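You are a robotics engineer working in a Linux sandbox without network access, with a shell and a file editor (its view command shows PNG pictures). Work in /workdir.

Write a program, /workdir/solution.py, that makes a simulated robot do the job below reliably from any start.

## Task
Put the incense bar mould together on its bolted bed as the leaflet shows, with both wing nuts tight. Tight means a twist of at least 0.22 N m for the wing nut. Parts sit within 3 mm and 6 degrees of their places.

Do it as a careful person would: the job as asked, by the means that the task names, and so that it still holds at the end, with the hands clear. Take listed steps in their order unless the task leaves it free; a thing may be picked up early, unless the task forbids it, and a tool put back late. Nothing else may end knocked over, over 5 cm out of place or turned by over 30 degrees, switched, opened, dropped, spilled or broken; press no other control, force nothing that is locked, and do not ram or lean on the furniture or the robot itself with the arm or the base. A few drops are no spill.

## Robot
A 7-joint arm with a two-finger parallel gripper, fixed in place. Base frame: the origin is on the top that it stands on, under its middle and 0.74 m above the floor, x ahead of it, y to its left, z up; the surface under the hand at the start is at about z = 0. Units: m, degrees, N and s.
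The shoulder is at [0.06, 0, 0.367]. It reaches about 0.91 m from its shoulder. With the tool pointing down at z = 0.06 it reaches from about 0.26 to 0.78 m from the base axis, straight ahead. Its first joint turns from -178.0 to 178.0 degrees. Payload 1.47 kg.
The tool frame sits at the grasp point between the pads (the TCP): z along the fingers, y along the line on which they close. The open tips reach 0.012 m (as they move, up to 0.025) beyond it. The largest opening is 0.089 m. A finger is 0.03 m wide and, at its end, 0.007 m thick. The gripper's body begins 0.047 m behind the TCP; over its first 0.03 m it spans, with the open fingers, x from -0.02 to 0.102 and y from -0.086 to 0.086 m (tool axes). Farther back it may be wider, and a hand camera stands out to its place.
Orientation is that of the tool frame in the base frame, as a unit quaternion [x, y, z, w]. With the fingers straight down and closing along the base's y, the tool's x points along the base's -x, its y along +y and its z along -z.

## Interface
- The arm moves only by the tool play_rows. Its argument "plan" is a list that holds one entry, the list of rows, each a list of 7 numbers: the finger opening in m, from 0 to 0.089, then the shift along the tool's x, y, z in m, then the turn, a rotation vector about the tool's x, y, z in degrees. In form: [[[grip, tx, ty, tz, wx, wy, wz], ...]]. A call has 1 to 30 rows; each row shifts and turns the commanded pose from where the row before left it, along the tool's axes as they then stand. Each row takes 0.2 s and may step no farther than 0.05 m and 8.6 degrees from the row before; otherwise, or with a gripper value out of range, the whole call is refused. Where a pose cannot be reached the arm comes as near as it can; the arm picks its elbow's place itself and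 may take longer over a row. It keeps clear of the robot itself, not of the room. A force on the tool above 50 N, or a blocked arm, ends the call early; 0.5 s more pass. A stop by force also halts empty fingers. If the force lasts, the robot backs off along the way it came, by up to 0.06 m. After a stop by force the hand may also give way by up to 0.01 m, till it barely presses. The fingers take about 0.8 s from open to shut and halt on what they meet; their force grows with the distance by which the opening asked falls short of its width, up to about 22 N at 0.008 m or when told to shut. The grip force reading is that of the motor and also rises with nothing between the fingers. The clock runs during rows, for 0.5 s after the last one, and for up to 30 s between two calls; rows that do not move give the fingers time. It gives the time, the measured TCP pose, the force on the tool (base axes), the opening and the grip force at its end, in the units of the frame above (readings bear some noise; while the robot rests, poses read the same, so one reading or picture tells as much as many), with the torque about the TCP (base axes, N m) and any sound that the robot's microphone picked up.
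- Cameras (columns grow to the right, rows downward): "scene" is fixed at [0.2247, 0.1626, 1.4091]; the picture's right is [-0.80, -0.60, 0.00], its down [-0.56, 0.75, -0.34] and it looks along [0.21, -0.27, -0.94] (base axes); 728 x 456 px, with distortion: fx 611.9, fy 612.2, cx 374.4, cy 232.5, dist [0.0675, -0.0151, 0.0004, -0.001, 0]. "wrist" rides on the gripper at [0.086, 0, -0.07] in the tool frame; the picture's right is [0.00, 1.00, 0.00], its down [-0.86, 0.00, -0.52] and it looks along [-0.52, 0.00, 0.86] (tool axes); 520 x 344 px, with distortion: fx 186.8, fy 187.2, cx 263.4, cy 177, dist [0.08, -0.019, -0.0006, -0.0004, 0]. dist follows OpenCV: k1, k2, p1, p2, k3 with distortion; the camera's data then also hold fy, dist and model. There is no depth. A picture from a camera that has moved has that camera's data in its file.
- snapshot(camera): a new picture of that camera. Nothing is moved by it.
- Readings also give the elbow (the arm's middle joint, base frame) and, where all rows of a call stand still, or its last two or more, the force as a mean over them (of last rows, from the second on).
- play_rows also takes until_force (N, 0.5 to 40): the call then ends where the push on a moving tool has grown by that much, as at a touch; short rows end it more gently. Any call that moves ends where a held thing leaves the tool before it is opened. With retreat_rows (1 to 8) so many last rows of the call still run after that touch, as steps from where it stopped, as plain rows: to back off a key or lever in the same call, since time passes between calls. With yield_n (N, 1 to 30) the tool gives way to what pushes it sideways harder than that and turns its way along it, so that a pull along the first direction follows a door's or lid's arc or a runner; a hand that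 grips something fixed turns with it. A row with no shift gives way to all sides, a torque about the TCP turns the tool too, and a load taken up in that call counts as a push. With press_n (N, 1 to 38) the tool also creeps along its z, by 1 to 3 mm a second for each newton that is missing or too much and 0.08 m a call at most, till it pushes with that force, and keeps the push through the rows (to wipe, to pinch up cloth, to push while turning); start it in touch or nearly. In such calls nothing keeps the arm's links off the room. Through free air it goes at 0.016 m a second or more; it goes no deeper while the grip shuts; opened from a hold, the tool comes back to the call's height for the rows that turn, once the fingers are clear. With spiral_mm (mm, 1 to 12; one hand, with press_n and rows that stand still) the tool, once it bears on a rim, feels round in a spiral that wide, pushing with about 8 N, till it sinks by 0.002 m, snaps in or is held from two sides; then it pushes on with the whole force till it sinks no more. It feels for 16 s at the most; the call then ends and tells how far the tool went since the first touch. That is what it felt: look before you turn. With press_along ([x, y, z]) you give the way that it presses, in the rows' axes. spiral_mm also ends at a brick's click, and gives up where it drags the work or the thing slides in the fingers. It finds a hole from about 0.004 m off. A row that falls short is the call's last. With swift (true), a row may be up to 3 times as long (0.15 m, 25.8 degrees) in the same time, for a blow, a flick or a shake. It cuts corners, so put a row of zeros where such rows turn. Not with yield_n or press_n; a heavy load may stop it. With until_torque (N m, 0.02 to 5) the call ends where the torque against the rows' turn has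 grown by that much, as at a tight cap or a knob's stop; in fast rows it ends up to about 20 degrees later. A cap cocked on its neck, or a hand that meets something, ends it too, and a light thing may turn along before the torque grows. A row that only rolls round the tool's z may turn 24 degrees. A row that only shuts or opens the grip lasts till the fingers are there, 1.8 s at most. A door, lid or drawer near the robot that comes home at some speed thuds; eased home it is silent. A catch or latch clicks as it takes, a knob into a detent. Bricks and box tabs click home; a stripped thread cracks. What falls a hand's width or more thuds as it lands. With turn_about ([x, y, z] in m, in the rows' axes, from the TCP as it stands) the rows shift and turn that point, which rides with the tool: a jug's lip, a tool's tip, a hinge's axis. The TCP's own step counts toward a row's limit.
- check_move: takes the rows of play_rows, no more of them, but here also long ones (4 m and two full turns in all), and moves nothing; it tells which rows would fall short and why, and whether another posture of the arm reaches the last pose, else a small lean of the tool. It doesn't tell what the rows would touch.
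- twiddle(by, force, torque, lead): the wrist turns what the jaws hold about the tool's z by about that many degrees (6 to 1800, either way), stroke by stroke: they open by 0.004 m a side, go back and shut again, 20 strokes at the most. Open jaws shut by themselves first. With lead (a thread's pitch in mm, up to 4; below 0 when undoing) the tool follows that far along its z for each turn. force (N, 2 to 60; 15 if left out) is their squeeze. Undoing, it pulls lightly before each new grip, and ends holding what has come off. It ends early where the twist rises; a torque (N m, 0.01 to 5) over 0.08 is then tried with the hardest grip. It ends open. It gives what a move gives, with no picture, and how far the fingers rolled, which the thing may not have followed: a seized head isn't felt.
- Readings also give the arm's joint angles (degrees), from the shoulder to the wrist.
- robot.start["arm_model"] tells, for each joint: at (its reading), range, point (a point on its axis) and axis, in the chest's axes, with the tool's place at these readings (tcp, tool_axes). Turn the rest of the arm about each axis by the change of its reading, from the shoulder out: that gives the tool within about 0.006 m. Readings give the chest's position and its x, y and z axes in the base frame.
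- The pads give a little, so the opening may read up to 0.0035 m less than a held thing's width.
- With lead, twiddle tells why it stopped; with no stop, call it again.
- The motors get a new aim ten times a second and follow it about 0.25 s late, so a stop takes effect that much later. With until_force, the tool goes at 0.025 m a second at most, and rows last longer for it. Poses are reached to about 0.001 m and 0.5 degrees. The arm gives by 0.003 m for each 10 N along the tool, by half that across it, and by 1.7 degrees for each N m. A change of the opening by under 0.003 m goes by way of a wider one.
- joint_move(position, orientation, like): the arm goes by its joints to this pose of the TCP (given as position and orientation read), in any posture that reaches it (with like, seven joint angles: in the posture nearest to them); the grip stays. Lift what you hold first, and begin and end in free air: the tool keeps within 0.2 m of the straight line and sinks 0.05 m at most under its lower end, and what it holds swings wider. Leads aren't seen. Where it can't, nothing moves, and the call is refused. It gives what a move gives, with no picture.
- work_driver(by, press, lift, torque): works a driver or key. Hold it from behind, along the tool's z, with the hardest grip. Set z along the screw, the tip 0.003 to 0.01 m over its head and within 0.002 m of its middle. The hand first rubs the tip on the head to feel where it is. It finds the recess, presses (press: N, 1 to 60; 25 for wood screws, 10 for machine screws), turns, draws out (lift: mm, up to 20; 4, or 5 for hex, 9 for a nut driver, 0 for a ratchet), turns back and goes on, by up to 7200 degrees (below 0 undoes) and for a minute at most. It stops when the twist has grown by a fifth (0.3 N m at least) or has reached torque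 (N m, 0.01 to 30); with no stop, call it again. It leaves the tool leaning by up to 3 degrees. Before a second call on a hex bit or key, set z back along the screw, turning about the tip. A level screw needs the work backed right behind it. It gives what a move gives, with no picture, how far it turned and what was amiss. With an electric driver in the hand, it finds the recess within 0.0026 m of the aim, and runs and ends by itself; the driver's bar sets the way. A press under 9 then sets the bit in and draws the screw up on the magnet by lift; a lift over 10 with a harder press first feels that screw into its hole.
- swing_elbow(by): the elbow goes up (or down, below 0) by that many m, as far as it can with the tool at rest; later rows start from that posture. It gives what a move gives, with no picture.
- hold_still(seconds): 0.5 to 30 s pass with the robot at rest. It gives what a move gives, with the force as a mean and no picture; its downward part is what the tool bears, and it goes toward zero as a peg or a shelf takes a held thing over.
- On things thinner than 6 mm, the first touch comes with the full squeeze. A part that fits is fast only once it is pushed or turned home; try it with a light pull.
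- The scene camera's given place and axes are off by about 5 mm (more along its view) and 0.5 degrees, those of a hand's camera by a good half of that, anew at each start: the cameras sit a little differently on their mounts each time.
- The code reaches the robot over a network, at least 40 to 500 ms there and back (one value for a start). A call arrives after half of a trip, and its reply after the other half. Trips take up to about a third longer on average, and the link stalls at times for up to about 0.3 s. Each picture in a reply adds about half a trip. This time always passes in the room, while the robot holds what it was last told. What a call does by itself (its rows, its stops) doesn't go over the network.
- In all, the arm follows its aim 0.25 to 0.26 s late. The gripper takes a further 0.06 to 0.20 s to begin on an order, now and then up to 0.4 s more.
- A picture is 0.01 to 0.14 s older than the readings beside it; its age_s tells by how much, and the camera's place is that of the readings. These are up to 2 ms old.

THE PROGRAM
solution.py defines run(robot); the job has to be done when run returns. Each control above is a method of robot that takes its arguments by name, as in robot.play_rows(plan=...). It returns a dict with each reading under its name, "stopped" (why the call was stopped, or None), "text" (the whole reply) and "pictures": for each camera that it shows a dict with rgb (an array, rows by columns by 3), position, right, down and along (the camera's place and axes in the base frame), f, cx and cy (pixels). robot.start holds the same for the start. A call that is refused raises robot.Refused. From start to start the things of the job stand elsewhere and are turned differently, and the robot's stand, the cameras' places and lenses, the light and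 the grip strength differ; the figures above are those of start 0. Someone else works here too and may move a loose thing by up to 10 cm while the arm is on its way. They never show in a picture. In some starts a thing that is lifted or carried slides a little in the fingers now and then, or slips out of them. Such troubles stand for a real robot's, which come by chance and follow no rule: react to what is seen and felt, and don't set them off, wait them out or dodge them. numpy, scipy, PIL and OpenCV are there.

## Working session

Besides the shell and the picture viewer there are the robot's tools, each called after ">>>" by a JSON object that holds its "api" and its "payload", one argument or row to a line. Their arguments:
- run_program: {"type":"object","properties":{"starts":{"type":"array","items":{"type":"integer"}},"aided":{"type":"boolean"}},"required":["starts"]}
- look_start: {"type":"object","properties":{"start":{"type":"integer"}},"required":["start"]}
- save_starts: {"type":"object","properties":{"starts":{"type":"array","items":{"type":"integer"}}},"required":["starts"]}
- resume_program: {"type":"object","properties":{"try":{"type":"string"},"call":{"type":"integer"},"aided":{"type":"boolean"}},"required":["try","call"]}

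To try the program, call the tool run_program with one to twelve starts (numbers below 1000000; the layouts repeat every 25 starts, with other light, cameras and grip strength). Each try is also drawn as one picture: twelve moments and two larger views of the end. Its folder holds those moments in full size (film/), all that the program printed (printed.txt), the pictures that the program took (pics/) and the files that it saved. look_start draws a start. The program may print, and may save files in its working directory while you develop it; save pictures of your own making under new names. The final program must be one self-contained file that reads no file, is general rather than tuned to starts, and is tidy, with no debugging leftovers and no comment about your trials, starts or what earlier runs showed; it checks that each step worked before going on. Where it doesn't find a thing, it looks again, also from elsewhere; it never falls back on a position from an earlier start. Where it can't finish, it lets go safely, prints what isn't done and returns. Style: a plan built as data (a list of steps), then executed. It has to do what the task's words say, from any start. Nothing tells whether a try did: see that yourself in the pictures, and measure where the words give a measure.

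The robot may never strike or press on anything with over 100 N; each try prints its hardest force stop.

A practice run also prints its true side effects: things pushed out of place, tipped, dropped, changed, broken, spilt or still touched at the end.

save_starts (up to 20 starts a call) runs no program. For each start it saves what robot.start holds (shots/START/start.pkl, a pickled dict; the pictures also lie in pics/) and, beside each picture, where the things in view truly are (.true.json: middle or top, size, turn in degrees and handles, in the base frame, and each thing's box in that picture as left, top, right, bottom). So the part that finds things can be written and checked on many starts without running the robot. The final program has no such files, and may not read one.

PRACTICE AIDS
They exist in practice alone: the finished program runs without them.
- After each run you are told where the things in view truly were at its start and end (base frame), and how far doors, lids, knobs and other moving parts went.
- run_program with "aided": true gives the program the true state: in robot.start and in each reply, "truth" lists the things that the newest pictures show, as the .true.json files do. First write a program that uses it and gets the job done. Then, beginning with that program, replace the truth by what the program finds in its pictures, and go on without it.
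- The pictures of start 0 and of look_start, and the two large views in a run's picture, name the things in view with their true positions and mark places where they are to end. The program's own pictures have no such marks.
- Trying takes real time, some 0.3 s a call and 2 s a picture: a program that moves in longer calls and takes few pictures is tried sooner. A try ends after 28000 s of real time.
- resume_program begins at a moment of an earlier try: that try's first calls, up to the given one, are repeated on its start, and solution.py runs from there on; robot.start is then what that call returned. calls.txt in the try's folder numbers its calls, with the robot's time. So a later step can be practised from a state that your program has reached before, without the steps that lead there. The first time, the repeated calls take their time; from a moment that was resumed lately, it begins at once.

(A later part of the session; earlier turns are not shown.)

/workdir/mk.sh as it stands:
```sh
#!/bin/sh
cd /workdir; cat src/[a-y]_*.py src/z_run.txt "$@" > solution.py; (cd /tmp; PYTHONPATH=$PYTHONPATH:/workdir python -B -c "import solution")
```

```bash
cd /workdir; cat src/c_view.py src/d_fit.py src/e_bed.py src/e_locate.py
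```

```text
# ---------------------------------------------------------------- pictures

MOUNT = np.array([[0.0, -0.8563, -0.5165, 0.08625],
                  [1.0, 0.0, 0.0, 0.0],
                  [0.0, -0.5165, 0.8563, -0.06995],
                  [0.0, 0.0, 0.0, 1.0]])


class Lens:
    """What the wrist camera's pictures share: the error of its mount and its colour cast."""

    def __init__(self):
        self.error = np.eye(4)
        self.gain = np.ones(3, np.float32)


class View:
    """A wrist picture with the poses of the camera and of the hand."""

    def __init__(self, picture, lens, opening):
        self.lens, self.opening = lens, opening
        self.raw = np.asarray(picture["rgb"], np.float32)
        self.size = np.array(self.raw.shape[1::-1])
        self.focus = np.array([picture["f"], picture.get("fy", picture["f"])])
        self.centre = np.array([picture["cx"], picture["cy"]])
        self.dist = np.array(picture.get("dist", np.zeros(5)), float)
        axes = np.column_stack([picture[k] for k in ("right", "down", "along")])
        self.given = np.eye(4)
        self.given[:3, :3] = Rotation.from_matrix(axes).as_matrix()
        self.given[:3, 3] = picture["position"]
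        self.hand = self.given @ inv(MOUNT)

    @property
    def camera(self):
        return self.given @ self.lens.error

    @property
    def rgb(self):
        return self.raw * self.lens.gain

    def project(self, points):
        """Pixels of base-frame points; far off the picture for points out of the lens's field."""
        camera = self.camera
        q = (np.asarray(points) - camera[:3, 3]) @ camera[:3, :3]
        depth = np.maximum(q[..., 2], 1e-4)
        x, y = q[..., 0] / depth, q[..., 1] / depth
        r = x * x + y * y
        k1, k2, p1, p2, k3 = self.dist
        gain = 1 + r * (k1 + r * (k2 + r * k3))
        uv = np.stack([x * gain + 2 * p1 * x * y + p2 * (r + 2 * x * x),
                       y * gain + 2 * p2 * x * y + p1 * (r + 2 * y * y)], -1)
        return np.where((r < 3.2)[..., None], uv * self.focus + self.centre, -1000.0)

    def rays(self, pixels):
        """The directions of these pixels, in the camera's axes."""
        K = np.array([[self.focus[0], 0, self.centre[0]], [0, self.focus[1], self.centre[1]], [0, 0, 1]])
        flat = cv2.undistortPoints(np.asarray(pixels, float)[:, None], K, self.dist) if len(pixels) else []
        return np.c_[np.reshape(flat, (-1, 2)), np.ones(len(flat))]

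    def on_plane(self, pixels, z):
        """Where the rays of these pixels meet the level plane at height z."""
        camera = self.camera
        rays = self.rays(pixels) @ camera[:3, :3].T
        return camera[:3, 3] + rays * ((z - camera[2, 3]) / np.minimum(rays[:, 2], -1e-3))[:, None]

    def hidden(self, points):
        """Which of these points the fingers or the gripper's body hide."""
        to_hand = inv(self.hand)
        hand = hand_solids(self.opening + 3.5 * MM)[:11]
        hand[:10] += np.array([[-1.5], [1.5]]) * MM
        return blocked(hand, apply(to_hand, self.camera[:3, 3]), apply(to_hand, points))

    def in_frame(self, pixels, margin):
        return np.all((pixels > margin) & (pixels < self.size - 1 - margin), axis=-1)


def sample(image, pixels):
    """The image's values at these pixels, which may be an array of any shape."""
    pixels = np.asarray(pixels, np.float32)
    grid = np.resize(pixels, (pixels.size // 512 + 1, 256, 2))
    values = cv2.remap(image.astype(np.float32, copy=False), grid, None, cv2.INTER_LINEAR,
                       borderMode=cv2.BORDER_REPLICATE)
    return np.resize(values, pixels.shape[:-1] + image.shape[2:])


def peaks(image, size, floor):
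    """Pixels (column, row) of the local maxima above floor, the highest first."""
    top = (image >= cv2.dilate(image, np.ones((size, size), np.uint8))) & (image > floor)
    rows, columns = np.nonzero(top)
    order = np.argsort(-image[rows, columns])
    return np.c_[columns, rows][order]


def vertex(before, at, after):
    """Offset of a parabola's top from the middle one of three samples."""
    return np.clip(0.5 * (before - after) / np.minimum(before - 2 * at + after, -1e-9), -1, 1)


# ---------------------------------------------------------------- fitting shapes to pictures

ON_TABLE = np.array([10 * MM, 10 * MM, 0.05 * MM, 1e-4, 1e-4, 0.2])
IN_HAND = np.array([1.8 * MM, 0.7 * MM, 2.0 * MM, 0.005, 0.017, 0.008])
IN_SEAT = np.array([3 * MM, 3 * MM, 2 * MM, 0.03, 0.03, 0.03])
ANYHOW = np.array([5 * MM, 5 * MM, 5 * MM, 0.15, 0.1, 0.1])


@dataclass
class Fit:
    pose: np.ndarray
    match: float        # share of the edges in view that show where they should
    seen: float         # share of the edges that were in view
    stray: float = 0    # how far the pose is from the first guess, in spreads


def likeness(colours, paint, slack=1.0):
    """1 for this paint, or a brighter or purer shade of it; towards 0 for darker shades and other hues."""
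    paint = np.asarray(paint)
    light, full = colours.sum(axis=-1, keepdims=True) + 1, paint.sum(axis=-1, keepdims=True) + 1
    hue, tint = colours / light - 1 / 3, paint / full - 1 / 3
    purity = (hue * tint).sum(axis=-1, keepdims=True) / ((tint * tint).sum(axis=-1, keepdims=True) + 1e-9)
    darker = np.minimum(np.log(light / full), 0)[..., 0] / 0.3
    stray = np.linalg.norm(hue - np.clip(purity, 1, 1.5) * tint, axis=-1) / 0.055
    return 1 / (1 + (darker ** 2 + stray ** 2) / slack ** 2)


def colours_at(view, pixels):
    return sample(view.raw, pixels) * view.lens.gain


def lit(shape, T):
    """Which rim points belong to faces that look up."""
    return T[..., 2, :3] @ shape.normals.T > 0.6


def in_sight(view, shape, T, screens=()):
    """Which lit rim points the picture shows; screens are (pose, boxes) of things that may hide them."""
    points = apply(T, shape.rim)
    facing = ((apply(inv(T), view.camera[:3, 3]) - shape.rim) * shape.normals).sum(axis=1) > 0
    shown = lit(shape, T) & facing & view.in_frame(view.project(points), 3) & ~view.hidden(points)
    for place, solids in [(T, shape.solids + np.array([[0.3], [-0.3]]) * MM), *screens]:
        shown &= ~blocked(solids, apply(inv(place), view.camera[:3, 3]), apply(inv(place), points))
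    return shown


def rim_pixels(view, shape, T, shown):
    """Pixels of these rim points, and the unit vectors that point from them into the face."""
    points = apply(T, shape.rim[shown])
    pixels = view.project(points)
    along = view.project(points + 0.2 * MM * shape.tangents[shown] @ T[:3, :3].T) - pixels
    along /= np.linalg.norm(along, axis=1, keepdims=True) + 1e-9
    return pixels, np.c_[along[:, 1], -along[:, 0]]


def find_edges(view, shape, T, shown, reach):
    """For each rim point: the nearby edge pixel with the part's paint inside, its normal, and its clearness."""
    pixels, normals = rim_pixels(view, shape, T, shown)
    steps = np.arange(-reach - 2, reach + 2.01, 0.5)
    colours = colours_at(view, pixels[:, None] + normals[:, None] * steps[:, None])
    inside, outside = colours[:, 5:-1], colours[:, 1:-5]
    slack = np.interp(distance(T, view.camera), [0.15, 0.33], [2.4, 1.4])   # near the hand, parts lie in its shadow
    slope = np.linalg.norm(colours[:, 3:-1] - colours[:, 1:-3], axis=2)
    crest = (slope[:, 1:-1] >= slope[:, :-2]) & (slope[:, 1:-1] > slope[:, 2:])
    merit = crest * likeness(inside, shape.paint, slack) ** 2 * (1 - likeness(outside, inside))
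    best = (merit * np.exp(-0.3 * (steps[3:-3] / reach) ** 2)).argmax(axis=1)
    each = np.arange(len(pixels))
    offset = steps[3:-3][best] + 0.5 * vertex(*(slope[each, best + k] for k in range(3)))
    return pixels + normals * offset[:, None], normals, np.clip(merit[each, best] / 0.12, 0, 1)


def fit(shape, T, views, spread=ON_TABLE, reach=4.0, screens=(), pivot=np.zeros(3), start=np.zeros(6)):
    """Refines the pose T; spread is how far each of its six freedoms may be off, in its own axes at the pivot.

    A seventh freedom is by how many pixels blur makes the whole outline swell or shrink.
    """
    v, match, seen = np.r_[start / spread, 0], 0.0, 0.0
    spread, there, back = np.r_[spread, 0.4], T @ pose(pivot), pose(-pivot)
    for reach in (reach, max(reach / 2, 1.5), 1.5, 1.5):
        P = there @ motion(v * spread) @ back
        sights = [(view, in_sight(view, shape, P, screens)) for view in views]
        sights = [(view, shown) for view, shown in sights if shown.sum() >= 8]
        if not sights:
            return Fit(T, 0.0, 0.0)
        edges, normals, clear = map(np.concatenate, zip(*(find_edges(view, shape, P, shown, reach)
                                                         for view, shown in sights)))

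        def gaps(v):
            points = apply(there @ motion(v * spread) @ back, shape.rim)
            pixels = np.vstack([view.project(points[shown]) for view, shown in sights])
            return ((pixels - edges) * normals).sum(axis=1) - v[6] * spread[6]

        for _ in range(3):
            gap = gaps(v)
            slopes = np.column_stack([(gaps(v + 1e-3 * e) - gap) / 1e-3 for e in np.eye(7)])
            weight = clear / (1 + (gap / (0.35 * reach)) ** 2)
            v -= np.linalg.solve(slopes.T * weight @ slopes + np.eye(7), slopes.T * weight @ gap + v)
        share = np.concatenate([shape.weight[shown] for _, shown in sights])
        match = np.average(clear * (abs(gaps(v)) < 0.9), weights=share)
        seen = np.average(np.any([shown for _, shown in sights], axis=0), weights=shape.weight * lit(shape, P))
    return Fit(there @ motion(v * spread) @ back, match, seen, np.linalg.norm(v[:6]))


def best_of(shape, poses, view, screens=()):
    """Of these poses, the one whose rim has most of the part's paint inside and least outside."""
    poses = np.array(poses)
    shown = in_sight(view, shape, poses[0], screens)
    if not shown.any():
        return poses[0]
    step = 1.3 * distance(poses[0], view.camera) / view.focus[0] * shape.inward[shown]
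    turns, shifts = poses[:, :3, :3].transpose(0, 2, 1), poses[:, None, :3, 3]
    inside, outside = (likeness(colours_at(view, view.project(points @ turns + shifts)), shape.paint)
                       for points in (shape.rim[shown] + step, shape.rim[shown] - step))
    return poses[((inside - outside) @ shape.weight[shown]).argmax()]


def along(T, reach, pitch):
    """T, and poses beside it along its x."""
    return [T] + [T @ pose((x, 0, 0)) for x in np.arange(-reach, reach + 1e-6, pitch)]


def fit_held(shape, T, view):
    """Fits a part that was gripped at the pose T, and may since have sunk or swung between the pads."""
    pads = apply(inv(T) @ view.hand, (0, 0, 18 * MM))
    spread = IN_HAND * [1, 1, 1, 1, 1 + min(abs(pads[0]), 0.03) / 0.015, 1]
    fits = [fit(shape, T, [view], spread, 4, pivot=pads, start=(0, 0, sunk * MM, 0, np.radians(swung), 0))
            for sunk in (0, -4, 4, -8, 8) for swung in (0, 3.5, -3.5, 7, -7, 11, -11)]
    return max(fits, key=lambda found: found.match - 0.02 * min(found.stray, 4))


def spots_on_level(shape, view, level, count):
    """The likeliest places for this shape standing at this height, from a plan view of the picture."""
    pitch = max(2 * MM, shape.size[0] / 90)
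    upper = lit(shape, pose())
    heights, counts = np.unique(shape.rim[upper, 2], return_counts=True)
    main = upper & (abs(shape.rim[:, 2] - heights[counts.argmax()]) < 4 * MM)
    middle = view.on_plane([[view.centre[0], 0.42 * view.size[1]]], level + heights[counts.argmax()])[0]
    axis = np.arange(-0.9 * view.camera[2, 3] - shape.size[0] / 4, 0.9 * view.camera[2, 3] + shape.size[0] / 4, pitch)
    grid = middle + np.stack([*np.meshgrid(axis, axis), np.zeros((len(axis),) * 2)], -1)
    pixels = view.project(grid)
    plan = (likeness(colours_at(view, pixels), shape.paint) * view.in_frame(pixels, 0)).astype(np.float32)
    radius = int(np.linalg.norm(shape.rim[main, :2], axis=1).max() / pitch) + 3
    top, turn = np.zeros_like(plan), np.zeros_like(plan)
    for yaw in np.arange(0, shape.period, min(12.0, np.degrees(1.8 / radius))):
        stencil = np.zeros((2 * radius + 1,) * 2, np.float32)
        for side in (1, -1):
            cells = apply(pose(yaw=yaw), shape.rim[main] / pitch + side * 1.1 * shape.inward[main]) + radius
            np.add.at(stencil, tuple(np.round(cells[:, 1::-1]).astype(int).T), side / main.sum())
        score = cv2.filter2D(plan, -1, stencil, borderType=cv2.BORDER_CONSTANT)
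        turn[score > top] = yaw
        top = np.maximum(top, score)
    for _ in range(count):
        row, column = np.unravel_index(top.argmax(), top.shape)
        if top[row, column] < 0.12:
            return
        spot = pose((*grid[row, column, :2], level), turn[row, column])
        top[(abs(apply(inv(spot), grid)[..., :2]) < shape.size[:2] / 2 + 6 * MM).all(axis=-1)] = 0
        yield spot


def detect(shape, view, count):
    """Fits of this shape wherever the picture seems to show one."""
    fits = []
    for level in shape.levels:
        for T in spots_on_level(shape, view, level * MM, count):
            T = best_of(shape, [T @ pose(yaw=yaw) for yaw in range(0, shape.period, 12)], view)
            found = fit(shape, T, [view], reach=3)
            if found.match > 0.5:
                fits.append(fit(shape, best_of(shape, along(found.pose, 0.03, 1.5 * MM), view), [view], reach=2))
    return fits


# ---------------------------------------------------------------- finding the bed

def spot_image(view, radius):
    """How much brighter than its surroundings a white spot of this radius (px) is."""
    white = view.rgb.min(axis=2)
    around = cv2.GaussianBlur(white, (0, 0), 1.6 * radius)
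    return (cv2.GaussianBlur(white, (0, 0), 0.7 * radius) - around) / (around + 10)


def spot_bed(view):
    """The bare bed's rough pose, from its four white bolt heads on plain grey, or None."""
    spots = spot_image(view, max(1.5, BOLT_RADIUS * view.focus[0] / view.camera[2, 3]))
    white = cv2.GaussianBlur(view.rgb.min(axis=2), (0, 0), 0.8) + 5
    plate = np.array([(x, y, 12) for x in range(-80, 81, 8) for y in range(-64, 65, 8)]) * MM
    rings = BOLTS[:, None] + circle(0, 0, 12, 0) * MM
    places = view.on_plane(peaks(spots, 5, 0.03)[:500], BOLTS[0, 2])
    apart = np.linalg.norm(places[:, None] - places[None], axis=2)
    best, best_score = None, 1.12
    for i, j in zip(*np.nonzero(np.triu(abs(apart - 2 * np.hypot(*BOLTS[0, :2])) < 7 * MM))):
        across = places[j] - places[i]
        for side in (1, -1):
            yaw = np.arctan2(across[1], across[0]) + side * np.arctan2(BOLTS[0, 1], BOLTS[0, 0])
            bed = pose((places[i] + places[j]) * [0.5, 0.5, 0], np.degrees(yaw))
            heads = view.project(apply(bed, BOLTS))
            if view.in_frame(heads, 4).all() and sample(spots, heads).min() > 0.02:
                around = np.percentile(sample(white, view.project(apply(bed, rings))), 85, axis=1)
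                score = (sample(white, heads) / around).min()
                dark, light = np.percentile(sample(white, view.project(apply(bed, plate))), [12, 88])
                if score > best_score and light < 1.7 * dark:
                    best, best_score = bed, score
    if best is not None and best[:2, 0] @ (best[:2, 3] - SHOULDER[:2]) < 0:
        best = best @ pose(yaw=180)
    return best


def find_spot(view, point, radius, reach):
    """The pixel of the white spot within reach (px) of where this point should show, or None."""
    pixel = view.project(point)
    if not view.in_frame(pixel, reach + 2) or view.hidden(point[None])[0]:
        return None
    size = max(1.0, radius * view.focus[0] / np.linalg.norm(point - view.camera[:3, 3]))
    corner = np.round(pixel).astype(int) - reach
    window = spot_image(view, size)[corner[1]:corner[1] + 2 * reach + 1, corner[0]:corner[0] + 2 * reach + 1]
    row, column = np.unravel_index(window.argmax(), window.shape)
    if min(row, column) == 0 or max(row, column) == 2 * reach or window[row, column] < 0.025:
        return None
    return corner + [column + vertex(*window[row, column - 1:column + 2]),
                     row + vertex(*window[row - 1:row + 2, column])]


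def calibrate(views, bed, lens):
    """Fits the bed's pose and the camera mount's error together; gives the pose and the misfit (px)."""
    bolts = [(point, BOLT_RADIUS, 0.4) for point in BOLTS]
    pins = [(point, 1.5 * MM, 1.0) for point in PIN_TIPS]
    spread = np.r_[[3 * MM] * 3, [0.006] * 3, 0.02, 0.02, 0.7 * MM, 0.1]
    guess = np.zeros(10)

    def placed(v):
        lens.error = motion(v[:6])
        return bed @ pose(v[6:9], np.degrees(v[9]))

    for marks, reach in ((bolts, 11), (bolts + pins, 4), (bolts + pins, 3)):
        T = placed(guess)
        seen = [(view, point, weight, find_spot(view, apply(T, point), radius, reach))
                for view in views for point, radius, weight in marks]
        seen = [entry for entry in seen if entry[3] is not None]
        if len(seen) < 2 * len(views):
            return bed, np.inf

        def misfit(v):
            T = placed(v)
            gaps = [weight * (view.project(apply(T, point)) - pixel) for view, point, weight, pixel in seen]
            return np.r_[np.concatenate(gaps), 0.15 * v / spread]

        result = least_squares(misfit, guess, loss="soft_l1", f_scale=0.15, x_scale=spread)
        guess = result.x
    return placed(guess), np.percentile(abs(result.fun[:-10]), 75)


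# ---------------------------------------------------------------- finding parts that lie anyhow

SECTORS = 16


def brassy(colours):
    """Which colours have the wing nuts' hue, in light or in shade; wood is redder."""
    red, green, blue = np.moveaxis(colours, -1, 0)
    return (red - blue > 0.25 * red + 3) & (green - blue > 0.6 * (red - blue)) & (green < red)


def brass_fit(T, views, screens):
    """How well a wing nut at this pose covers the brass that the pictures show there, and only that."""
    core = np.vstack([circle(0, 0, 6.3, 5.5), *both_ends([(11, 0, 9), (13, 0, 13), (17, 0, 15), (15, 0, 18)])]) * MM
    filled, covered = [], []
    for view in views:
        pixels, scale = view.project(apply(T, core)), view.focus[0] / distance(T, view.camera)
        shown = view.in_frame(pixels, 1) & ~view.hidden(apply(T, core))
        for place, solids in screens:
            shown &= ~blocked(solids, apply(inv(place), view.camera[:3, 3]), apply(inv(place) @ T, core))
        filled += list(brassy(colours_at(view, pixels))[shown])
        gap = cKDTree(view.project(apply(T, NUT.skin))).query(np.argwhere(brassy(view.rgb))[:, ::-1])[0] / scale
        covered += list(gap[gap < 0.02] < 3 * MM)
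    return np.sum(filled) / (len(filled) + 2) * np.sum(covered) / (len(covered) + 2)


def loose_edges(view, shape, known):
    """The picture's edges that have this shape's paint on one side and belong to none of the known parts.

    Gives, for each direction of that side, how far each pixel of an ideal lens is from such an edge.
    """
    rgb = cv2.GaussianBlur(view.rgb, (0, 0), 0.6)
    rows, columns = np.nonzero(cv2.Canny(np.clip(rgb, 0, 255).astype(np.uint8), 20, 30, L2gradient=True))
    slopes = cv2.Sobel(rgb, -1, 1, 0) + 1j * cv2.Sobel(rgb, -1, 0, 1)
    angles = np.angle((slopes[rows, columns] ** 2).sum(axis=1)) / 2
    angles, pixels = np.r_[angles, angles + np.pi], np.tile(np.c_[columns, rows], (2, 1))
    normals = np.c_[np.cos(angles), np.sin(angles)]
    inside, outside = (colours_at(view, pixels + side * normals) for side in (1.1, -1.1))
    keep = likeness(inside, shape.paint, 1.5) ** 2 * (1 - likeness(outside, inside)) > 0.07
    if shape is NUT:
        keep &= brassy(inside)
    for part in known:
        rim, inward = rim_pixels(view, part.shape, part.pose, in_sight(view, part.shape, part.pose))
        keep &= cKDTree(np.c_[rim, 2 * inward]).query(np.c_[pixels, 2 * normals], distance_upper_bound=2.2)[0] > 2.2
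    ideal = np.clip(np.round(view.rays(pixels[keep])[:, :2] * view.focus + view.centre), 0, view.size - 1).astype(int)
    maps = np.ones((SECTORS, *view.size[::-1]), np.uint8)
    for sector, image in enumerate(maps):
        facing = abs(wrap(np.degrees(angles[keep]) - 360 * sector / SECTORS)) < 22
        image[ideal[facing, 1], ideal[facing, 0]] = 0
    return np.array([cv2.distanceTransform(image, cv2.DIST_L2, 3) for image in maps])


def outline_scores(shape, turns, middles, views, maps, tolerance):
    """How well the upper face of each pose lies on those edges; tolerance is in pixels."""
    face = (turns[:, 2] @ shape.sides.T).argmax(axis=1)
    outlines = (shape.outlines[face] @ turns.transpose(0, 2, 1).astype(np.float32)).reshape(len(face), 2, -1, 3)
    outlines[:, 0] += middles[:, None]
    score = 0
    for view, distances in zip(views, maps):
        camera = view.camera.astype(np.float32)
        x, y, z = ((outlines[:, 0] - camera[:3, 3]).reshape(-1, 3) @ camera[:3, :3]).T
        dx, dy, dz = (outlines[:, 1].reshape(-1, 3) @ camera[:3, :3]).T
        sector = np.round(np.arctan2(x * dz - z * dx, z * dy - y * dz) * (SECTORS / 2 / np.pi)).astype(int) % SECTORS
        column, row = (np.clip(q / z * f + c + 0.5, 0, end - 1).astype(int)
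                       for q, f, c, end in zip((x, y), view.focus, view.centre, view.size))
        misses = np.minimum(distances[sector, row, column], tolerance) / tolerance
        score += (1 - misses ** 2).reshape(len(face), -1).mean(axis=1)
    return score / len(views) * (np.einsum("ij,ij->i", turns[:, 2], shape.sides[face]) > 0.6)


def likely_poses(shape, views, known, expected, rng):
    """Scatters poses round the expected one, and lets the best of them climb onto the pictures' edges."""
    maps = [loose_edges(view, shape, known) for view in views]
    count = 60000
    scatter = rng.choice([0.15, 0.5, 1.0], (count, 1))
    angles = rng.normal(size=(count, 3)) * scatter * [150, 20, 25] + [yaw_of(expected), 0, 0]
    angles[:, 2] += rng.choice([0, 0, 90, -90, 180 * (not shape.reversible)], count)
    turns = Rotation.from_euler("ZYX", angles, degrees=True).as_matrix()
    middles = np.c_[expected[:2, 3] + rng.normal(size=(count, 2)) * scatter * 0.08, rng.uniform(0, 0.075, count)]
    pixel = np.mean([distance(view.camera, expected) / view.focus[0] for view in views])
    lever = np.hypot(shape.size[[1, 0, 0]], shape.size[[2, 2, 1]]) / 2
    for tolerance, keep, trials, rounds in ((7, 2000, 8, 3), (4.5, 500, 12, 5), (3, 120, 25, 8), (2, 40, 40, 8)):
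        scores = outline_scores(shape, turns, middles, views, maps, tolerance)
        order = np.argsort(-scores)
        bins = np.round(np.c_[middles / (8 * MM), turns[:, :, 0] * 8, turns[:, :, 2] * 3][order])
        order = order[np.sort(np.unique(bins, axis=0, return_index=True)[1])]
        face = (turns[order, 2] @ shape.sides.T).argmax(axis=1)
        best = np.concatenate([order[face == k][:keep // len(shape.sides)] for k in range(len(shape.sides))])
        turns, middles, scores = turns[best], middles[best], scores[best]
        for _ in range(rounds):
            size = (len(best), trials, 6)
            steps = rng.normal(size=size) * tolerance * pixel * rng.choice([0, 0.25, 0.6, 1.5], size)
            steps[..., 0] *= rng.choice([1, shape.size[0] / 0.04], size[:2])
            moved = middles[:, None] + steps[..., :3] @ turns.transpose(0, 2, 1)
            twists = Rotation.from_rotvec(steps[..., 3:].reshape(-1, 3) / lever).as_matrix()
            turned = turns[:, None] @ twists.reshape(*size[:2], 3, 3)
            tried = outline_scores(shape, turned.reshape(-1, 3, 3), moved.reshape(-1, 3), views, maps, tolerance)
            tried = tried.reshape(size[:2])
            better = np.nonzero(tried.max(axis=1) > scores)[0]
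            pick = better, tried[better].argmax(axis=1)
            turns[better], middles[better], scores[better] = turned[pick], moved[pick], tried[pick]
    for k in np.argsort(-scores)[:24]:
        T = pose(middles[k])
        T[:3, :3] = turns[k]
        yield T @ pose(-shape.middle)


def plainest(shape, T):
    """Of the poses that look like T, the one that is most upright. A wall's top edge alone does not show its lean."""
    top = pose((0, 0, shape.size[2]))
    if shape.reversible and T[2, 2] < -0.3:
        T = T @ top @ pose(roll=180)
    if shape is WALL and abs(T[2, 1]) < 0.6:
        T = T @ top @ pose(roll=-np.degrees(np.arctan2(T[2, 1], T[2, 2]))) @ inv(top)
    return T


def rested(shape, T):
    """T, or the pose in which the part lies flat on the table, if that is nearly the same."""
    if shape is NUT and abs(T[2, 2]) < 0.17:    # on its side, it rests on its hub and one wing
        tip = swing(T[:3, 2], np.cross(UP, np.cross(T[:3, 2], UP)) / np.hypot(*T[:2, 2]))
        return pose(apply(T, shape.middle)) @ turn(tip) @ pose(-apply(T, shape.middle)) @ T
    axis, middle, tips = abs(T[2, :3]).argmax(), apply(T, shape.middle), corners(shape.solids)
    flat = pose(middle) @ turn(swing(T[:3, axis] * np.sign(T[2, axis]), UP)) @ pose(-middle) @ T
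    flat = raised(flat, -apply(flat, tips)[:, 2].min())
    return flat if abs(apply(flat, tips) - apply(T, tips)).max() < 2.6 * MM else T


def absurdity(shape, T, things):
    """0 for a pose that rests on something; more, the deeper it is sunk in things or the higher it floats."""
    points = apply(T, shape.skin)
    depths = [depth_in(solids, apply(inv(place), points)) for place, solids, _ in things]
    depth = np.min([points[:, 2], *depths], axis=0)
    return max(np.mean(depth < -2.5 * MM) - 0.08, 0) + np.clip((depth.min() - 4 * MM) / 0.05, 0, 0.3)
```

```bash
cd /workdir; grep -il "crack" runs/*/log.txt | head; grep -oh "sound[^:]*: [a-z ]*" runs/02[2-6]*/log.txt | sort | uniq -c | sort -rn | head; ./mk.sh; awk 'length>120' solution.py | wc -l; grep -n "open(\|pickle\|truth\|print(" solution.py; wc -l solution.py; python -m pyflakes solution.py 2>&1 | head; md5sum solution.py
```

```text
0
1911:            print(f"Setback: {setback}.")
1930:            print(f"Done: {to_do.pop(0).title}.")
1932:        print(f"Stopped, since {impasse}. Not done: {'; '.join(step.title for step in to_do)}.")
1936:        print("The hand could not be drawn clear.")
1936 solution.py
python3.13: No module named pyflakes
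8b5a2e49c8941331a8eb96cdf7c691ab  solution.py
```

>>> {"api": "run_program", "payload": {
  "starts": [108,110,120,122,101,113]
}}

```text
start 108: the program ran to its end; ended at 2291 s after 712 calls; force stops 1, the hardest at 50 N; side effects: none; picture: runs/027_start108/film.png
truly, at the start (base frame, m): mould liner middle [0.151, -0.425, 0.017], turned -175.0 degrees; end comb middle [0.511, -0.124, 0.015], turned -153.0 degrees; end comb middle [0.345, -0.422, 0.015], turned -102.0 degrees; mould wall middle [0.641, -0.215, 0.023], turned 175.0 degrees; mould wall middle [0.639, -0.246, 0.023], turned 175.0 degrees; mould wall middle [0.636, -0.277, 0.023], turned 175.0 degrees; mould wall middle [0.633, -0.308, 0.023], turned 175.0 degrees; rammer middle [0.63, -0.346, 0.032], turned 175.0 degrees; rammer middle [0.627, -0.385, 0.032], turned 175.0 degrees; rammer middle [0.623, -0.425, 0.032], turned 175.0 degrees; press bar middle [0.13, -0.313, 0.006], turned 68.0 degrees; wing nut middle [0.237, -0.294, 0.011], turned 111.0 degrees; wing nut middle [0.216, -0.158, 0.011], turned 156.0 degrees; mould leaflet middle [0.353, -0.579, 0.133], turned -179.0 degrees; long divider middle [-0.11, -0.298, 0.023], turned -180.0 degrees; square incense bar middle [-0.11, -0.36, 0.008], turned -90.0 degrees
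truly, at the end (base frame, m): mould liner middle [0.385, -0.269, 0.015], turned 0.0 degrees; end comb middle [0.29, -0.269, 0.033], turned -179.0 degrees; end comb middle [0.48, -0.27, 0.033], turned 1.0 degrees; mould wall middle [0.385, -0.278, 0.033], turned 180.0 degrees; mould wall middle [0.385, -0.261, 0.033], turned 180.0 degrees; mould wall middle [0.385, -0.296, 0.033], turned 180.0 degrees; mould wall middle [0.385, -0.243, 0.033], turned 180.0 degrees; rammer middle [0.386, -0.286, 0.042], turned 180.0 degrees; rammer middle [0.627, -0.385, 0.032], turned 175.0 degrees; rammer middle [0.623, -0.425, 0.032], turned 175.0 degrees; press bar middle [0.13, -0.313, 0.006], turned 68.0 degrees; wing nut middle [0.237, -0.294, 0.011], turned 111.0 degrees; wing nut middle [0.216, -0.158, 0.011], turned 156.0 degrees; mould leaflet middle [0.353, -0.579, 0.133], turned -179.0 degrees; parts rack middle [0.632, -0.32, 0.009], turned 175.0 degrees
truly, parts that move: brown mailer right inner wall turns from 90 (shut) to 0 (open) degrees: -0 at the start, -0 to -0 on the way, -0 at the end
Done: liner on the pins.
Done: first end comb, teeth inwards.
Done: second end comb, teeth inwards.
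Done: first wall in its slots.
Done: second wall in its slots.
Done: third wall in its slots.
Done: fourth wall in its slots.
Setback: the rammer does not sit in its place.
Setback: the rammer does not sit in its place.
Setback: the rammer does not sit in its place.
Setback: the rammer does not come to stand upright.
Setback: the rammer does not sit in its place.
Setback: the rammer does not come to stand upright.
Setback: the rammer does not sit in its place.
Setback: the rammer does not come to stand upright.
Setback: the rammer does not come to stand upright.
Setback: the rammer does not come to stand upright.
Stopped, since there were too many setbacks. Not done: first rammer between the walls; second rammer between the walls; third rammer between the walls; press bar on the studs; first wing nut, tight; second wing nut, tight.

start 110: the program ran to its end; ended at 1732 s after 1006 calls; force stops 0; side effects: none; picture: runs/027_start110/film.png
truly, at the start (base frame, m): mould liner middle [0.363, -0.231, 0.017], turned -139.0 degrees; end comb middle [0.276, 0.141, 0.015], turned 21.0 degrees; end comb middle [0.272, -0.133, 0.015], turned 11.0 degrees; mould wall middle [0.553, 0.32, 0.023], turned -137.0 degrees; mould wall middle [0.574, 0.297, 0.023], turned -137.0 degrees; mould wall middle [0.595, 0.275, 0.023], turned -137.0 degrees; mould wall middle [0.616, 0.252, 0.023], turned -137.0 degrees; rammer middle [0.642, 0.224, 0.032], turned -137.0 degrees; rammer middle [0.67, 0.195, 0.032], turned -137.0 degrees; rammer middle [0.511, -0.081, 0.024], turned -151.0 degrees; press bar middle [0.195, -0.032, 0.006], turned -147.0 degrees; wing nut middle [0.6, 0.035, 0.011], turned -21.0 degrees; wing nut middle [0.269, 0.05,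 0.011], turned -162.0 degrees; mould leaflet middle [0.65, -0.164, 0.133], turned -135.0 degrees
truly, at the end (base frame, m): mould liner middle [0.428, 0.046, 0.015], turned 45.0 degrees; end comb middle [0.496, 0.113, 0.033], turned 45.0 degrees; end comb middle [0.361, -0.021, 0.033], turned -137.0 degrees; mould wall middle [0.389, 0.221, 0.015], turned -120.0 degrees; mould wall middle [0.422, 0.052, 0.033], turned -135.0 degrees; mould wall middle [0.442, 0.034, 0.033], turned -141.0 degrees; mould wall middle [0.616, 0.252, 0.023], turned -137.0 degrees; rammer middle [0.642, 0.224, 0.032], turned -137.0 degrees; rammer middle [0.67, 0.195, 0.032], turned -137.0 degrees; rammer middle [0.511, -0.081, 0.024], turned -151.0 degrees; press bar middle [0.195, -0.032, 0.006], turned -147.0 degrees; wing nut middle [0.6, 0.035, 0.011], turned -21.0 degrees; wing nut middle [0.269, 0.05, 0.011], turned -162.0 degrees; parts rack middle [0.625, 0.243, 0.009], turned -137.0 degrees
truly, parts that move: brown mailer right inner wall turns from 90 (shut) to 0 (open) degrees: -0 at the start, -0 to -0 on the way, -0 at the end; brown mailer right wall top turns from 90 (shut) to 0 (open) degrees: -0 at the start, -0 to -0 on the way, -0 at the end
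Done: liner on the pins.
Done: first end comb, teeth inwards.
Done: second end comb, teeth inwards.
Done: first wall in its slots.
Done: second wall in its slots.
Setback: the wall does not go in.
Setback: the wall does not go in.
Setback: the wall does not go in.
Setback: the wall does not go in.
Setback: the wall does not go in.
Setback: the wall does not go in.
Setback: the wall does not go in.
Setback: the wall does not go in.
Setback: the wall does not go in.
Setback: the wall does not go in.
Stopped, since there were too many setbacks. Not done: third wall in its slots; fourth wall in its slots; first rammer between the walls; second rammer between the walls; third rammer between the walls; press bar on the studs; first wing nut, tight; second wing nut, tight.

start 120: the program ran to its end; ended at 911 s after 509 calls; force stops 0; side effects: none; picture: runs/027_start120/film.png
truly, at the start (base frame, m): mould liner middle [0.392, -0.225, 0.017], turned -137.0 degrees; end comb middle [0.262, -0.062, 0.015], turned -138.0 degrees; end comb middle [0.195, 0.032, 0.015], turned -157.0 degrees; mould wall middle [0.581, 0.252, 0.023], turned -131.0 degrees; mould wall middle [0.604, 0.231, 0.023], turned -131.0 degrees; mould wall middle [0.628, 0.211, 0.023], turned -131.0 degrees; mould wall middle [0.651, 0.191, 0.023], turned -131.0 degrees; rammer middle [0.68, 0.166, 0.032], turned -131.0 degrees; rammer middle [0.426, 0.268, 0.024], turned -119.0 degrees; rammer middle [0.508, -0.04, 0.024], turned 69.0 degrees; press bar middle [0.198, -0.209, 0.006], turned -160.0 degrees; wing nut middle [0.287, 0.137, 0.011], turned -173.0 degrees; wing nut middle [0.243, -0.121, 0.011], turned -95.0 degrees; parts rack middle [0.66, 0.183,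 0.009], turned -131.0 degrees
truly, at the end (base frame, m): mould liner middle [0.428, 0.045, 0.015], turned 45.0 degrees; end comb middle [0.495, 0.113, 0.033], turned 46.0 degrees; end comb middle [0.36, -0.021, 0.033], turned -135.0 degrees; mould wall middle [0.408, 0.064, 0.033], turned -135.0 degrees; mould wall middle [0.446, 0.027, 0.033], turned -135.0 degrees; mould wall middle [0.435, 0.04, 0.033], turned -135.0 degrees; mould wall middle [0.422, 0.053, 0.033], turned -135.0 degrees; rammer middle [0.415, 0.058, 0.042], turned -135.0 degrees; rammer middle [0.441, 0.033, 0.042], turned -135.0 degrees; rammer middle [0.428, 0.046, 0.042], turned -135.0 degrees; press bar middle [0.428, 0.046, 0.082], turned -135.0 degrees; wing nut middle [0.388, 0.086, 0.099], turned -106.0 degrees; wing nut middle [0.467, 0.006, 0.099], turned 59.0 degrees; mould leaflet middle [0.65, -0.176, 0.133], turned -135.0 degrees; liner rest middle [0.392, -0.225, 0.007], turned -137.0 degrees; parts rack middle [0.66, 0.183, 0.009], turned -131.0 degrees
truly, parts that move: brown mailer right inner wall turns from 90 (shut) to 0 (open) degrees: -0 at the start, -0 to -0 on the way, -0 at the end; brown mailer right wall top turns from 90 (shut) to 0 (open) degrees: -0 at the start, -0 to -0 on the way, -0 at the end
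Done: liner on the pins.
Done: first end comb, teeth inwards.
Done: second end comb, teeth inwards.
Done: first wall in its slots.
Done: second wall in its slots.
Done: third wall in its slots.
Done: fourth wall in its slots.
Done: first rammer between the walls.
Done: second rammer between the walls.
Done: third rammer between the walls.
Done: press bar on the studs.
Done: first wing nut, tight.
Done: second wing nut, tight.

start 122: the program ran to its end; ended at 1130 s after 682 calls; force stops 0; side effects: none; picture: runs/027_start122/film.png
truly, at the start (base frame, m): mould liner middle [0.382, -0.219, 0.017], turned -135.0 degrees; end comb middle [0.24, -0.032, 0.015], turned 22.0 degrees; end comb middle [0.186, -0.075, 0.015], turned -145.0 degrees; mould wall middle [0.526, 0.329, 0.023], turned -139.0 degrees; mould wall middle [0.546, 0.306, 0.023], turned -139.0 degrees; mould wall middle [0.566, 0.283, 0.023], turned -139.0 degrees; mould wall middle [0.587, 0.259, 0.023], turned -139.0 degrees; rammer middle [0.59, 0.008, 0.024], turned 50.0 degrees; rammer middle [0.638, 0.2, 0.032], turned -139.0 degrees; rammer middle [0.664, 0.17, 0.032], turned -139.0 degrees; press bar middle [0.204, -0.17, 0.006], turned -133.0 degrees; wing nut middle [0.495, -0.111, 0.011], turned -104.0 degrees; wing nut middle [0.226, -0.273, 0.011], turned 24.0 degrees; parts rack middle [0.595, 0.25, 0.009], turned -139.0 degrees
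truly, at the end (base frame, m): mould liner middle [0.428, 0.046, 0.015], turned 45.0 degrees; end comb middle [0.495, 0.113, 0.033], turned 45.0 degrees; end comb middle [0.36, -0.021, 0.033], turned -135.0 degrees; mould wall middle [0.422, 0.052, 0.033], turned -135.0 degrees; mould wall middle [0.446, 0.027, 0.033], turned -135.0 degrees; mould wall middle [0.408, 0.064, 0.033], turned -135.0 degrees; mould wall middle [0.435, 0.04, 0.033], turned -135.0 degrees; rammer middle [0.427, 0.045, 0.042], turned 45.0 degrees; rammer middle [0.414, 0.058, 0.042], turned -135.0 degrees; rammer middle [0.44, 0.033, 0.042], turned -135.0 degrees; press bar middle [0.428, 0.046, 0.082], turned -135.0 degrees; wing nut middle [0.467, 0.006, 0.099], turned -124.0 degrees; wing nut middle [0.388, 0.085, 0.099], turned -108.0 degrees; mould leaflet middle [0.65, -0.176, 0.133], turned -135.0 degrees; liner rest middle [0.382, -0.219, 0.007], turned -135.0 degrees; parts rack middle [0.595, 0.25, 0.009], turned -139.0 degrees
truly, parts that move: brown mailer right inner wall turns from 90 (shut) to 0 (open) degrees: -0 at the start, -0 to -0 on the way, -0 at the end; brown mailer right wall top turns from 90 (shut) to 0 (open) degrees: -0 at the start, -0 to -0 on the way, -0 at the end; brown mailer right front ear turns from 90 (shut) to 0 (open) degrees: -0 at the start, -0 to -0 on the way, -0 at the end
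Done: liner on the pins.
Done: first end comb, teeth inwards.
Done: second end comb, teeth inwards.
Done: first wall in its slots.
Done: second wall in its slots.
Setback: the wall does not go in.
Done: third wall in its slots.
Done: fourth wall in its slots.
Done: first rammer between the walls.
Done: second rammer between the walls.
Done: third rammer between the walls.
Done: press bar on the studs.
Done: first wing nut, tight.
Done: second wing nut, tight.

start 101: the program ran to its end; ended at 1450 s after 718 calls; force stops 0; side effects: none; picture: runs/027_start101/film.png
truly, at the start (base frame, m): mould liner middle [0.096, -0.406, 0.017], turned 178.0 degrees; end comb middle [0.304, -0.105, 0.015], turned 61.0 degrees; end comb middle [0.135, -0.282, 0.015], turned 128.0 degrees; mould wall middle [0.595, -0.133, 0.023], turned 175.0 degrees; mould wall middle [0.592, -0.164, 0.023], turned 175.0 degrees; mould wall middle [0.59, -0.195, 0.023], turned 175.0 degrees; mould wall middle [0.587, -0.226, 0.023], turned 175.0 degrees; rammer middle [0.584, -0.264, 0.032], turned 175.0 degrees; rammer middle [0.581, -0.304, 0.032], turned 175.0 degrees; rammer middle [0.578, -0.344, 0.032], turned 175.0 degrees; press bar middle [0.042, -0.22, 0.006], turned 172.0 degrees; wing nut middle [0.338, -0.426, 0.011], turned -174.0 degrees; wing nut middle [0.321, -0.388, 0.011], turned -179.0 degrees; mould leaflet middle [0.335, -0.584, 0.133], turned 180.0 degrees; square incense bar middle [-0.16, -0.454, 0.008], turned -90.0 degrees; square incense bar middle [-0.16, -0.407, 0.008], turned -90.0 degrees
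truly, at the end (base frame, m): mould liner middle [0.336, -0.27, 0.015], turned 0.0 degrees; end comb middle [0.24, -0.27, 0.033], turned -180.0 degrees; end comb middle [0.43, -0.27, 0.033], turned 0.0 degrees; mould wall middle [0.334, -0.243, 0.033], turned -180.0 degrees; mould wall middle [0.335, -0.296, 0.033], turned -180.0 degrees; mould wall middle [0.336, -0.279, 0.033], turned -180.0 degrees; mould wall middle [0.334, -0.261, 0.033], turned -180.0 degrees; rammer middle [0.335, -0.252, 0.042], turned -180.0 degrees; rammer middle [0.336, -0.271, 0.042], turned -180.0 degrees; rammer middle [0.334, -0.288, 0.042], turned -180.0 degrees; press bar middle [0.336, -0.27, 0.082], turned 180.0 degrees; wing nut middle [0.335, -0.214, 0.099], turned -176.0 degrees; wing nut middle [0.335, -0.326, 0.099], turned -172.0 degrees; mould leaflet middle [0.335, -0.584, 0.133], turned 180.0 degrees; liner rest middle [0.096, -0.406, 0.007], turned 178.0 degrees; parts rack middle [0.586, -0.238, 0.009], turned 176.0 degrees
truly, parts that move: brown mailer right inner wall turns from 90 (shut) to 0 (open) degrees: -0 at the start, -0 to -0 on the way, -0 at the end; brown mailer right wall top turns from 90 (shut) to 0 (open) degrees: -0 at the start, -0 to -0 on the way, -0 at the end
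Done: liner on the pins.
Setback: the part has slipped in the fingers or out of them.
Done: first end comb, teeth inwards.
Done: second end comb, teeth inwards.
Done: first wall in its slots.
Setback: the wall does not go in.
Done: second wall in its slots.
Done: third wall in its slots.
Done: fourth wall in its slots.
Done: first rammer between the walls.
Done: second rammer between the walls.
Done: third rammer between the walls.
Done: press bar on the studs.
Done: first wing nut, tight.
Done: second wing nut, tight.

start 113: the program ran to its end; ended at 842 s after 481 calls; force stops 0; side effects: none; picture: runs/027_start113/film.png
truly, at the start (base frame, m): mould liner middle [0.147, -0.414, 0.017], turned 179.0 degrees; end comb middle [0.201, -0.127, 0.015], turned 27.0 degrees; end comb middle [0.37, -0.12, 0.015], turned -56.0 degrees; mould wall middle [0.606, -0.11, 0.023], turned 169.0 degrees; mould wall middle [0.6, -0.14, 0.023], turned 169.0 degrees; mould wall middle [0.594, -0.171, 0.023], turned 169.0 degrees; mould wall middle [0.588, -0.201, 0.023], turned 169.0 degrees; rammer middle [0.452, -0.121, 0.024], turned 106.0 degrees; rammer middle [0.66, -0.464, 0.024], turned -157.0 degrees; rammer middle [0.355, -0.384, 0.024], turned 173.0 degrees; press bar middle [0.089, -0.178, 0.006], turned -167.0 degrees; wing nut middle [0.162, -0.326, 0.011], turned -82.0 degrees; wing nut middle [0.356, -0.443, 0.011], turned -131.0 degrees; long divider middle [-0.16, -0.298, 0.023], turned -180.0 degrees; square incense bar middle [-0.16, -0.36, 0.008], turned -90.0 degrees; square incense bar middle [-0.16, -0.407, 0.008], turned -90.0 degrees
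truly, at the end (base frame, m): mould liner middle [0.335, -0.27, 0.015], turned 0.0 degrees; end comb middle [0.24, -0.271, 0.033], turned 180.0 degrees; end comb middle [0.43, -0.27, 0.033], turned 1.0 degrees; mould wall middle [0.336, -0.279, 0.033], turned -180.0 degrees; mould wall middle [0.334, -0.244, 0.033], turned -180.0 degrees; mould wall middle [0.335, -0.261, 0.033], turned -180.0 degrees; mould wall middle [0.335, -0.296, 0.033], turned 180.0 degrees; rammer middle [0.334, -0.288, 0.042], turned 180.0 degrees; rammer middle [0.334, -0.271, 0.042], turned -180.0 degrees; rammer middle [0.334, -0.253, 0.042], turned -180.0 degrees; press bar middle [0.335, -0.271, 0.082], turned -180.0 degrees; wing nut middle [0.335, -0.214, 0.099], turned 21.0 degrees; wing nut middle [0.335, -0.326, 0.099], turned -171.0 degrees; mould leaflet middle [0.335, -0.584, 0.133], turned 180.0 degrees; liner rest middle [0.147, -0.414, 0.007], turned 179.0 degrees; parts rack middle [0.586, -0.213, 0.009], turned 169.0 degrees
truly, parts that move: brown mailer right inner wall turns from 90 (shut) to 0 (open) degrees: -0 at the start, -0 to -0 on the way, -0 at the end; brown mailer right wall top turns from 90 (shut) to 0 (open) degrees: -0 at the start, -0 to -0 on the way, -0 at the end
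Done: liner on the pins.
Done: first end comb, teeth inwards.
Done: second end comb, teeth inwards.
Done: first wall in its slots.
Done: second wall in its slots.
Done: third wall in its slots.
Done: fourth wall in its slots.
Done: first rammer between the walls.
Done: second rammer between the walls.
Done: third rammer between the walls.
Done: press bar on the studs.
Done: first wing nut, tight.
Done: second wing nut, tight.
```

```bash
cd /workdir; ls runs/027_start108; ls runs/027_start108/pics | wc -l; ls runs/027_start108/pics | head -5; sed -n 200,215p runs/027_start108/calls.txt; cat runs/027_start108/pics/$(ls runs/027_start108/pics | grep json | head -20 | tail -1) | head -c 1200
```

```text
calls.txt
film
film.png
pics
printed.txt
solution.py
364
000_scene.json
000_scene.png
000_wrist.json
000_wrist.png
005_wrist.json
200 367.6 s play_rows
201 367.9 s snapshot
202 369.9 s play_rows
203 370.2 s snapshot
204 376.5 s play_rows
205 377.8 s joint_move
206 380.9 s play_rows
207 381.1 s snapshot
208 383.8 s play_rows
209 384.1 s snapshot
210 385.4 s play_rows
211 386.5 s play_rows
212 387.7 s play_rows
213 388.8 s play_rows
214 391.0 s play_rows
215 392.1 s play_rows
{"position": [0.4511, -0.2614, 0.2201], "right": [0.0953, -0.9955, -0.0019], "down": [-0.8529, -0.0826, 0.5155], "along": [-0.5133, -0.0475, -0.8569], "f": 186.8, "cx": 263.4, "cy": 177.0, "fy": 187.2, "dist": [0.08, -0.019, -0.0006, -0.0004, 0], "model": "radial", "age_s": 0.045}
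```

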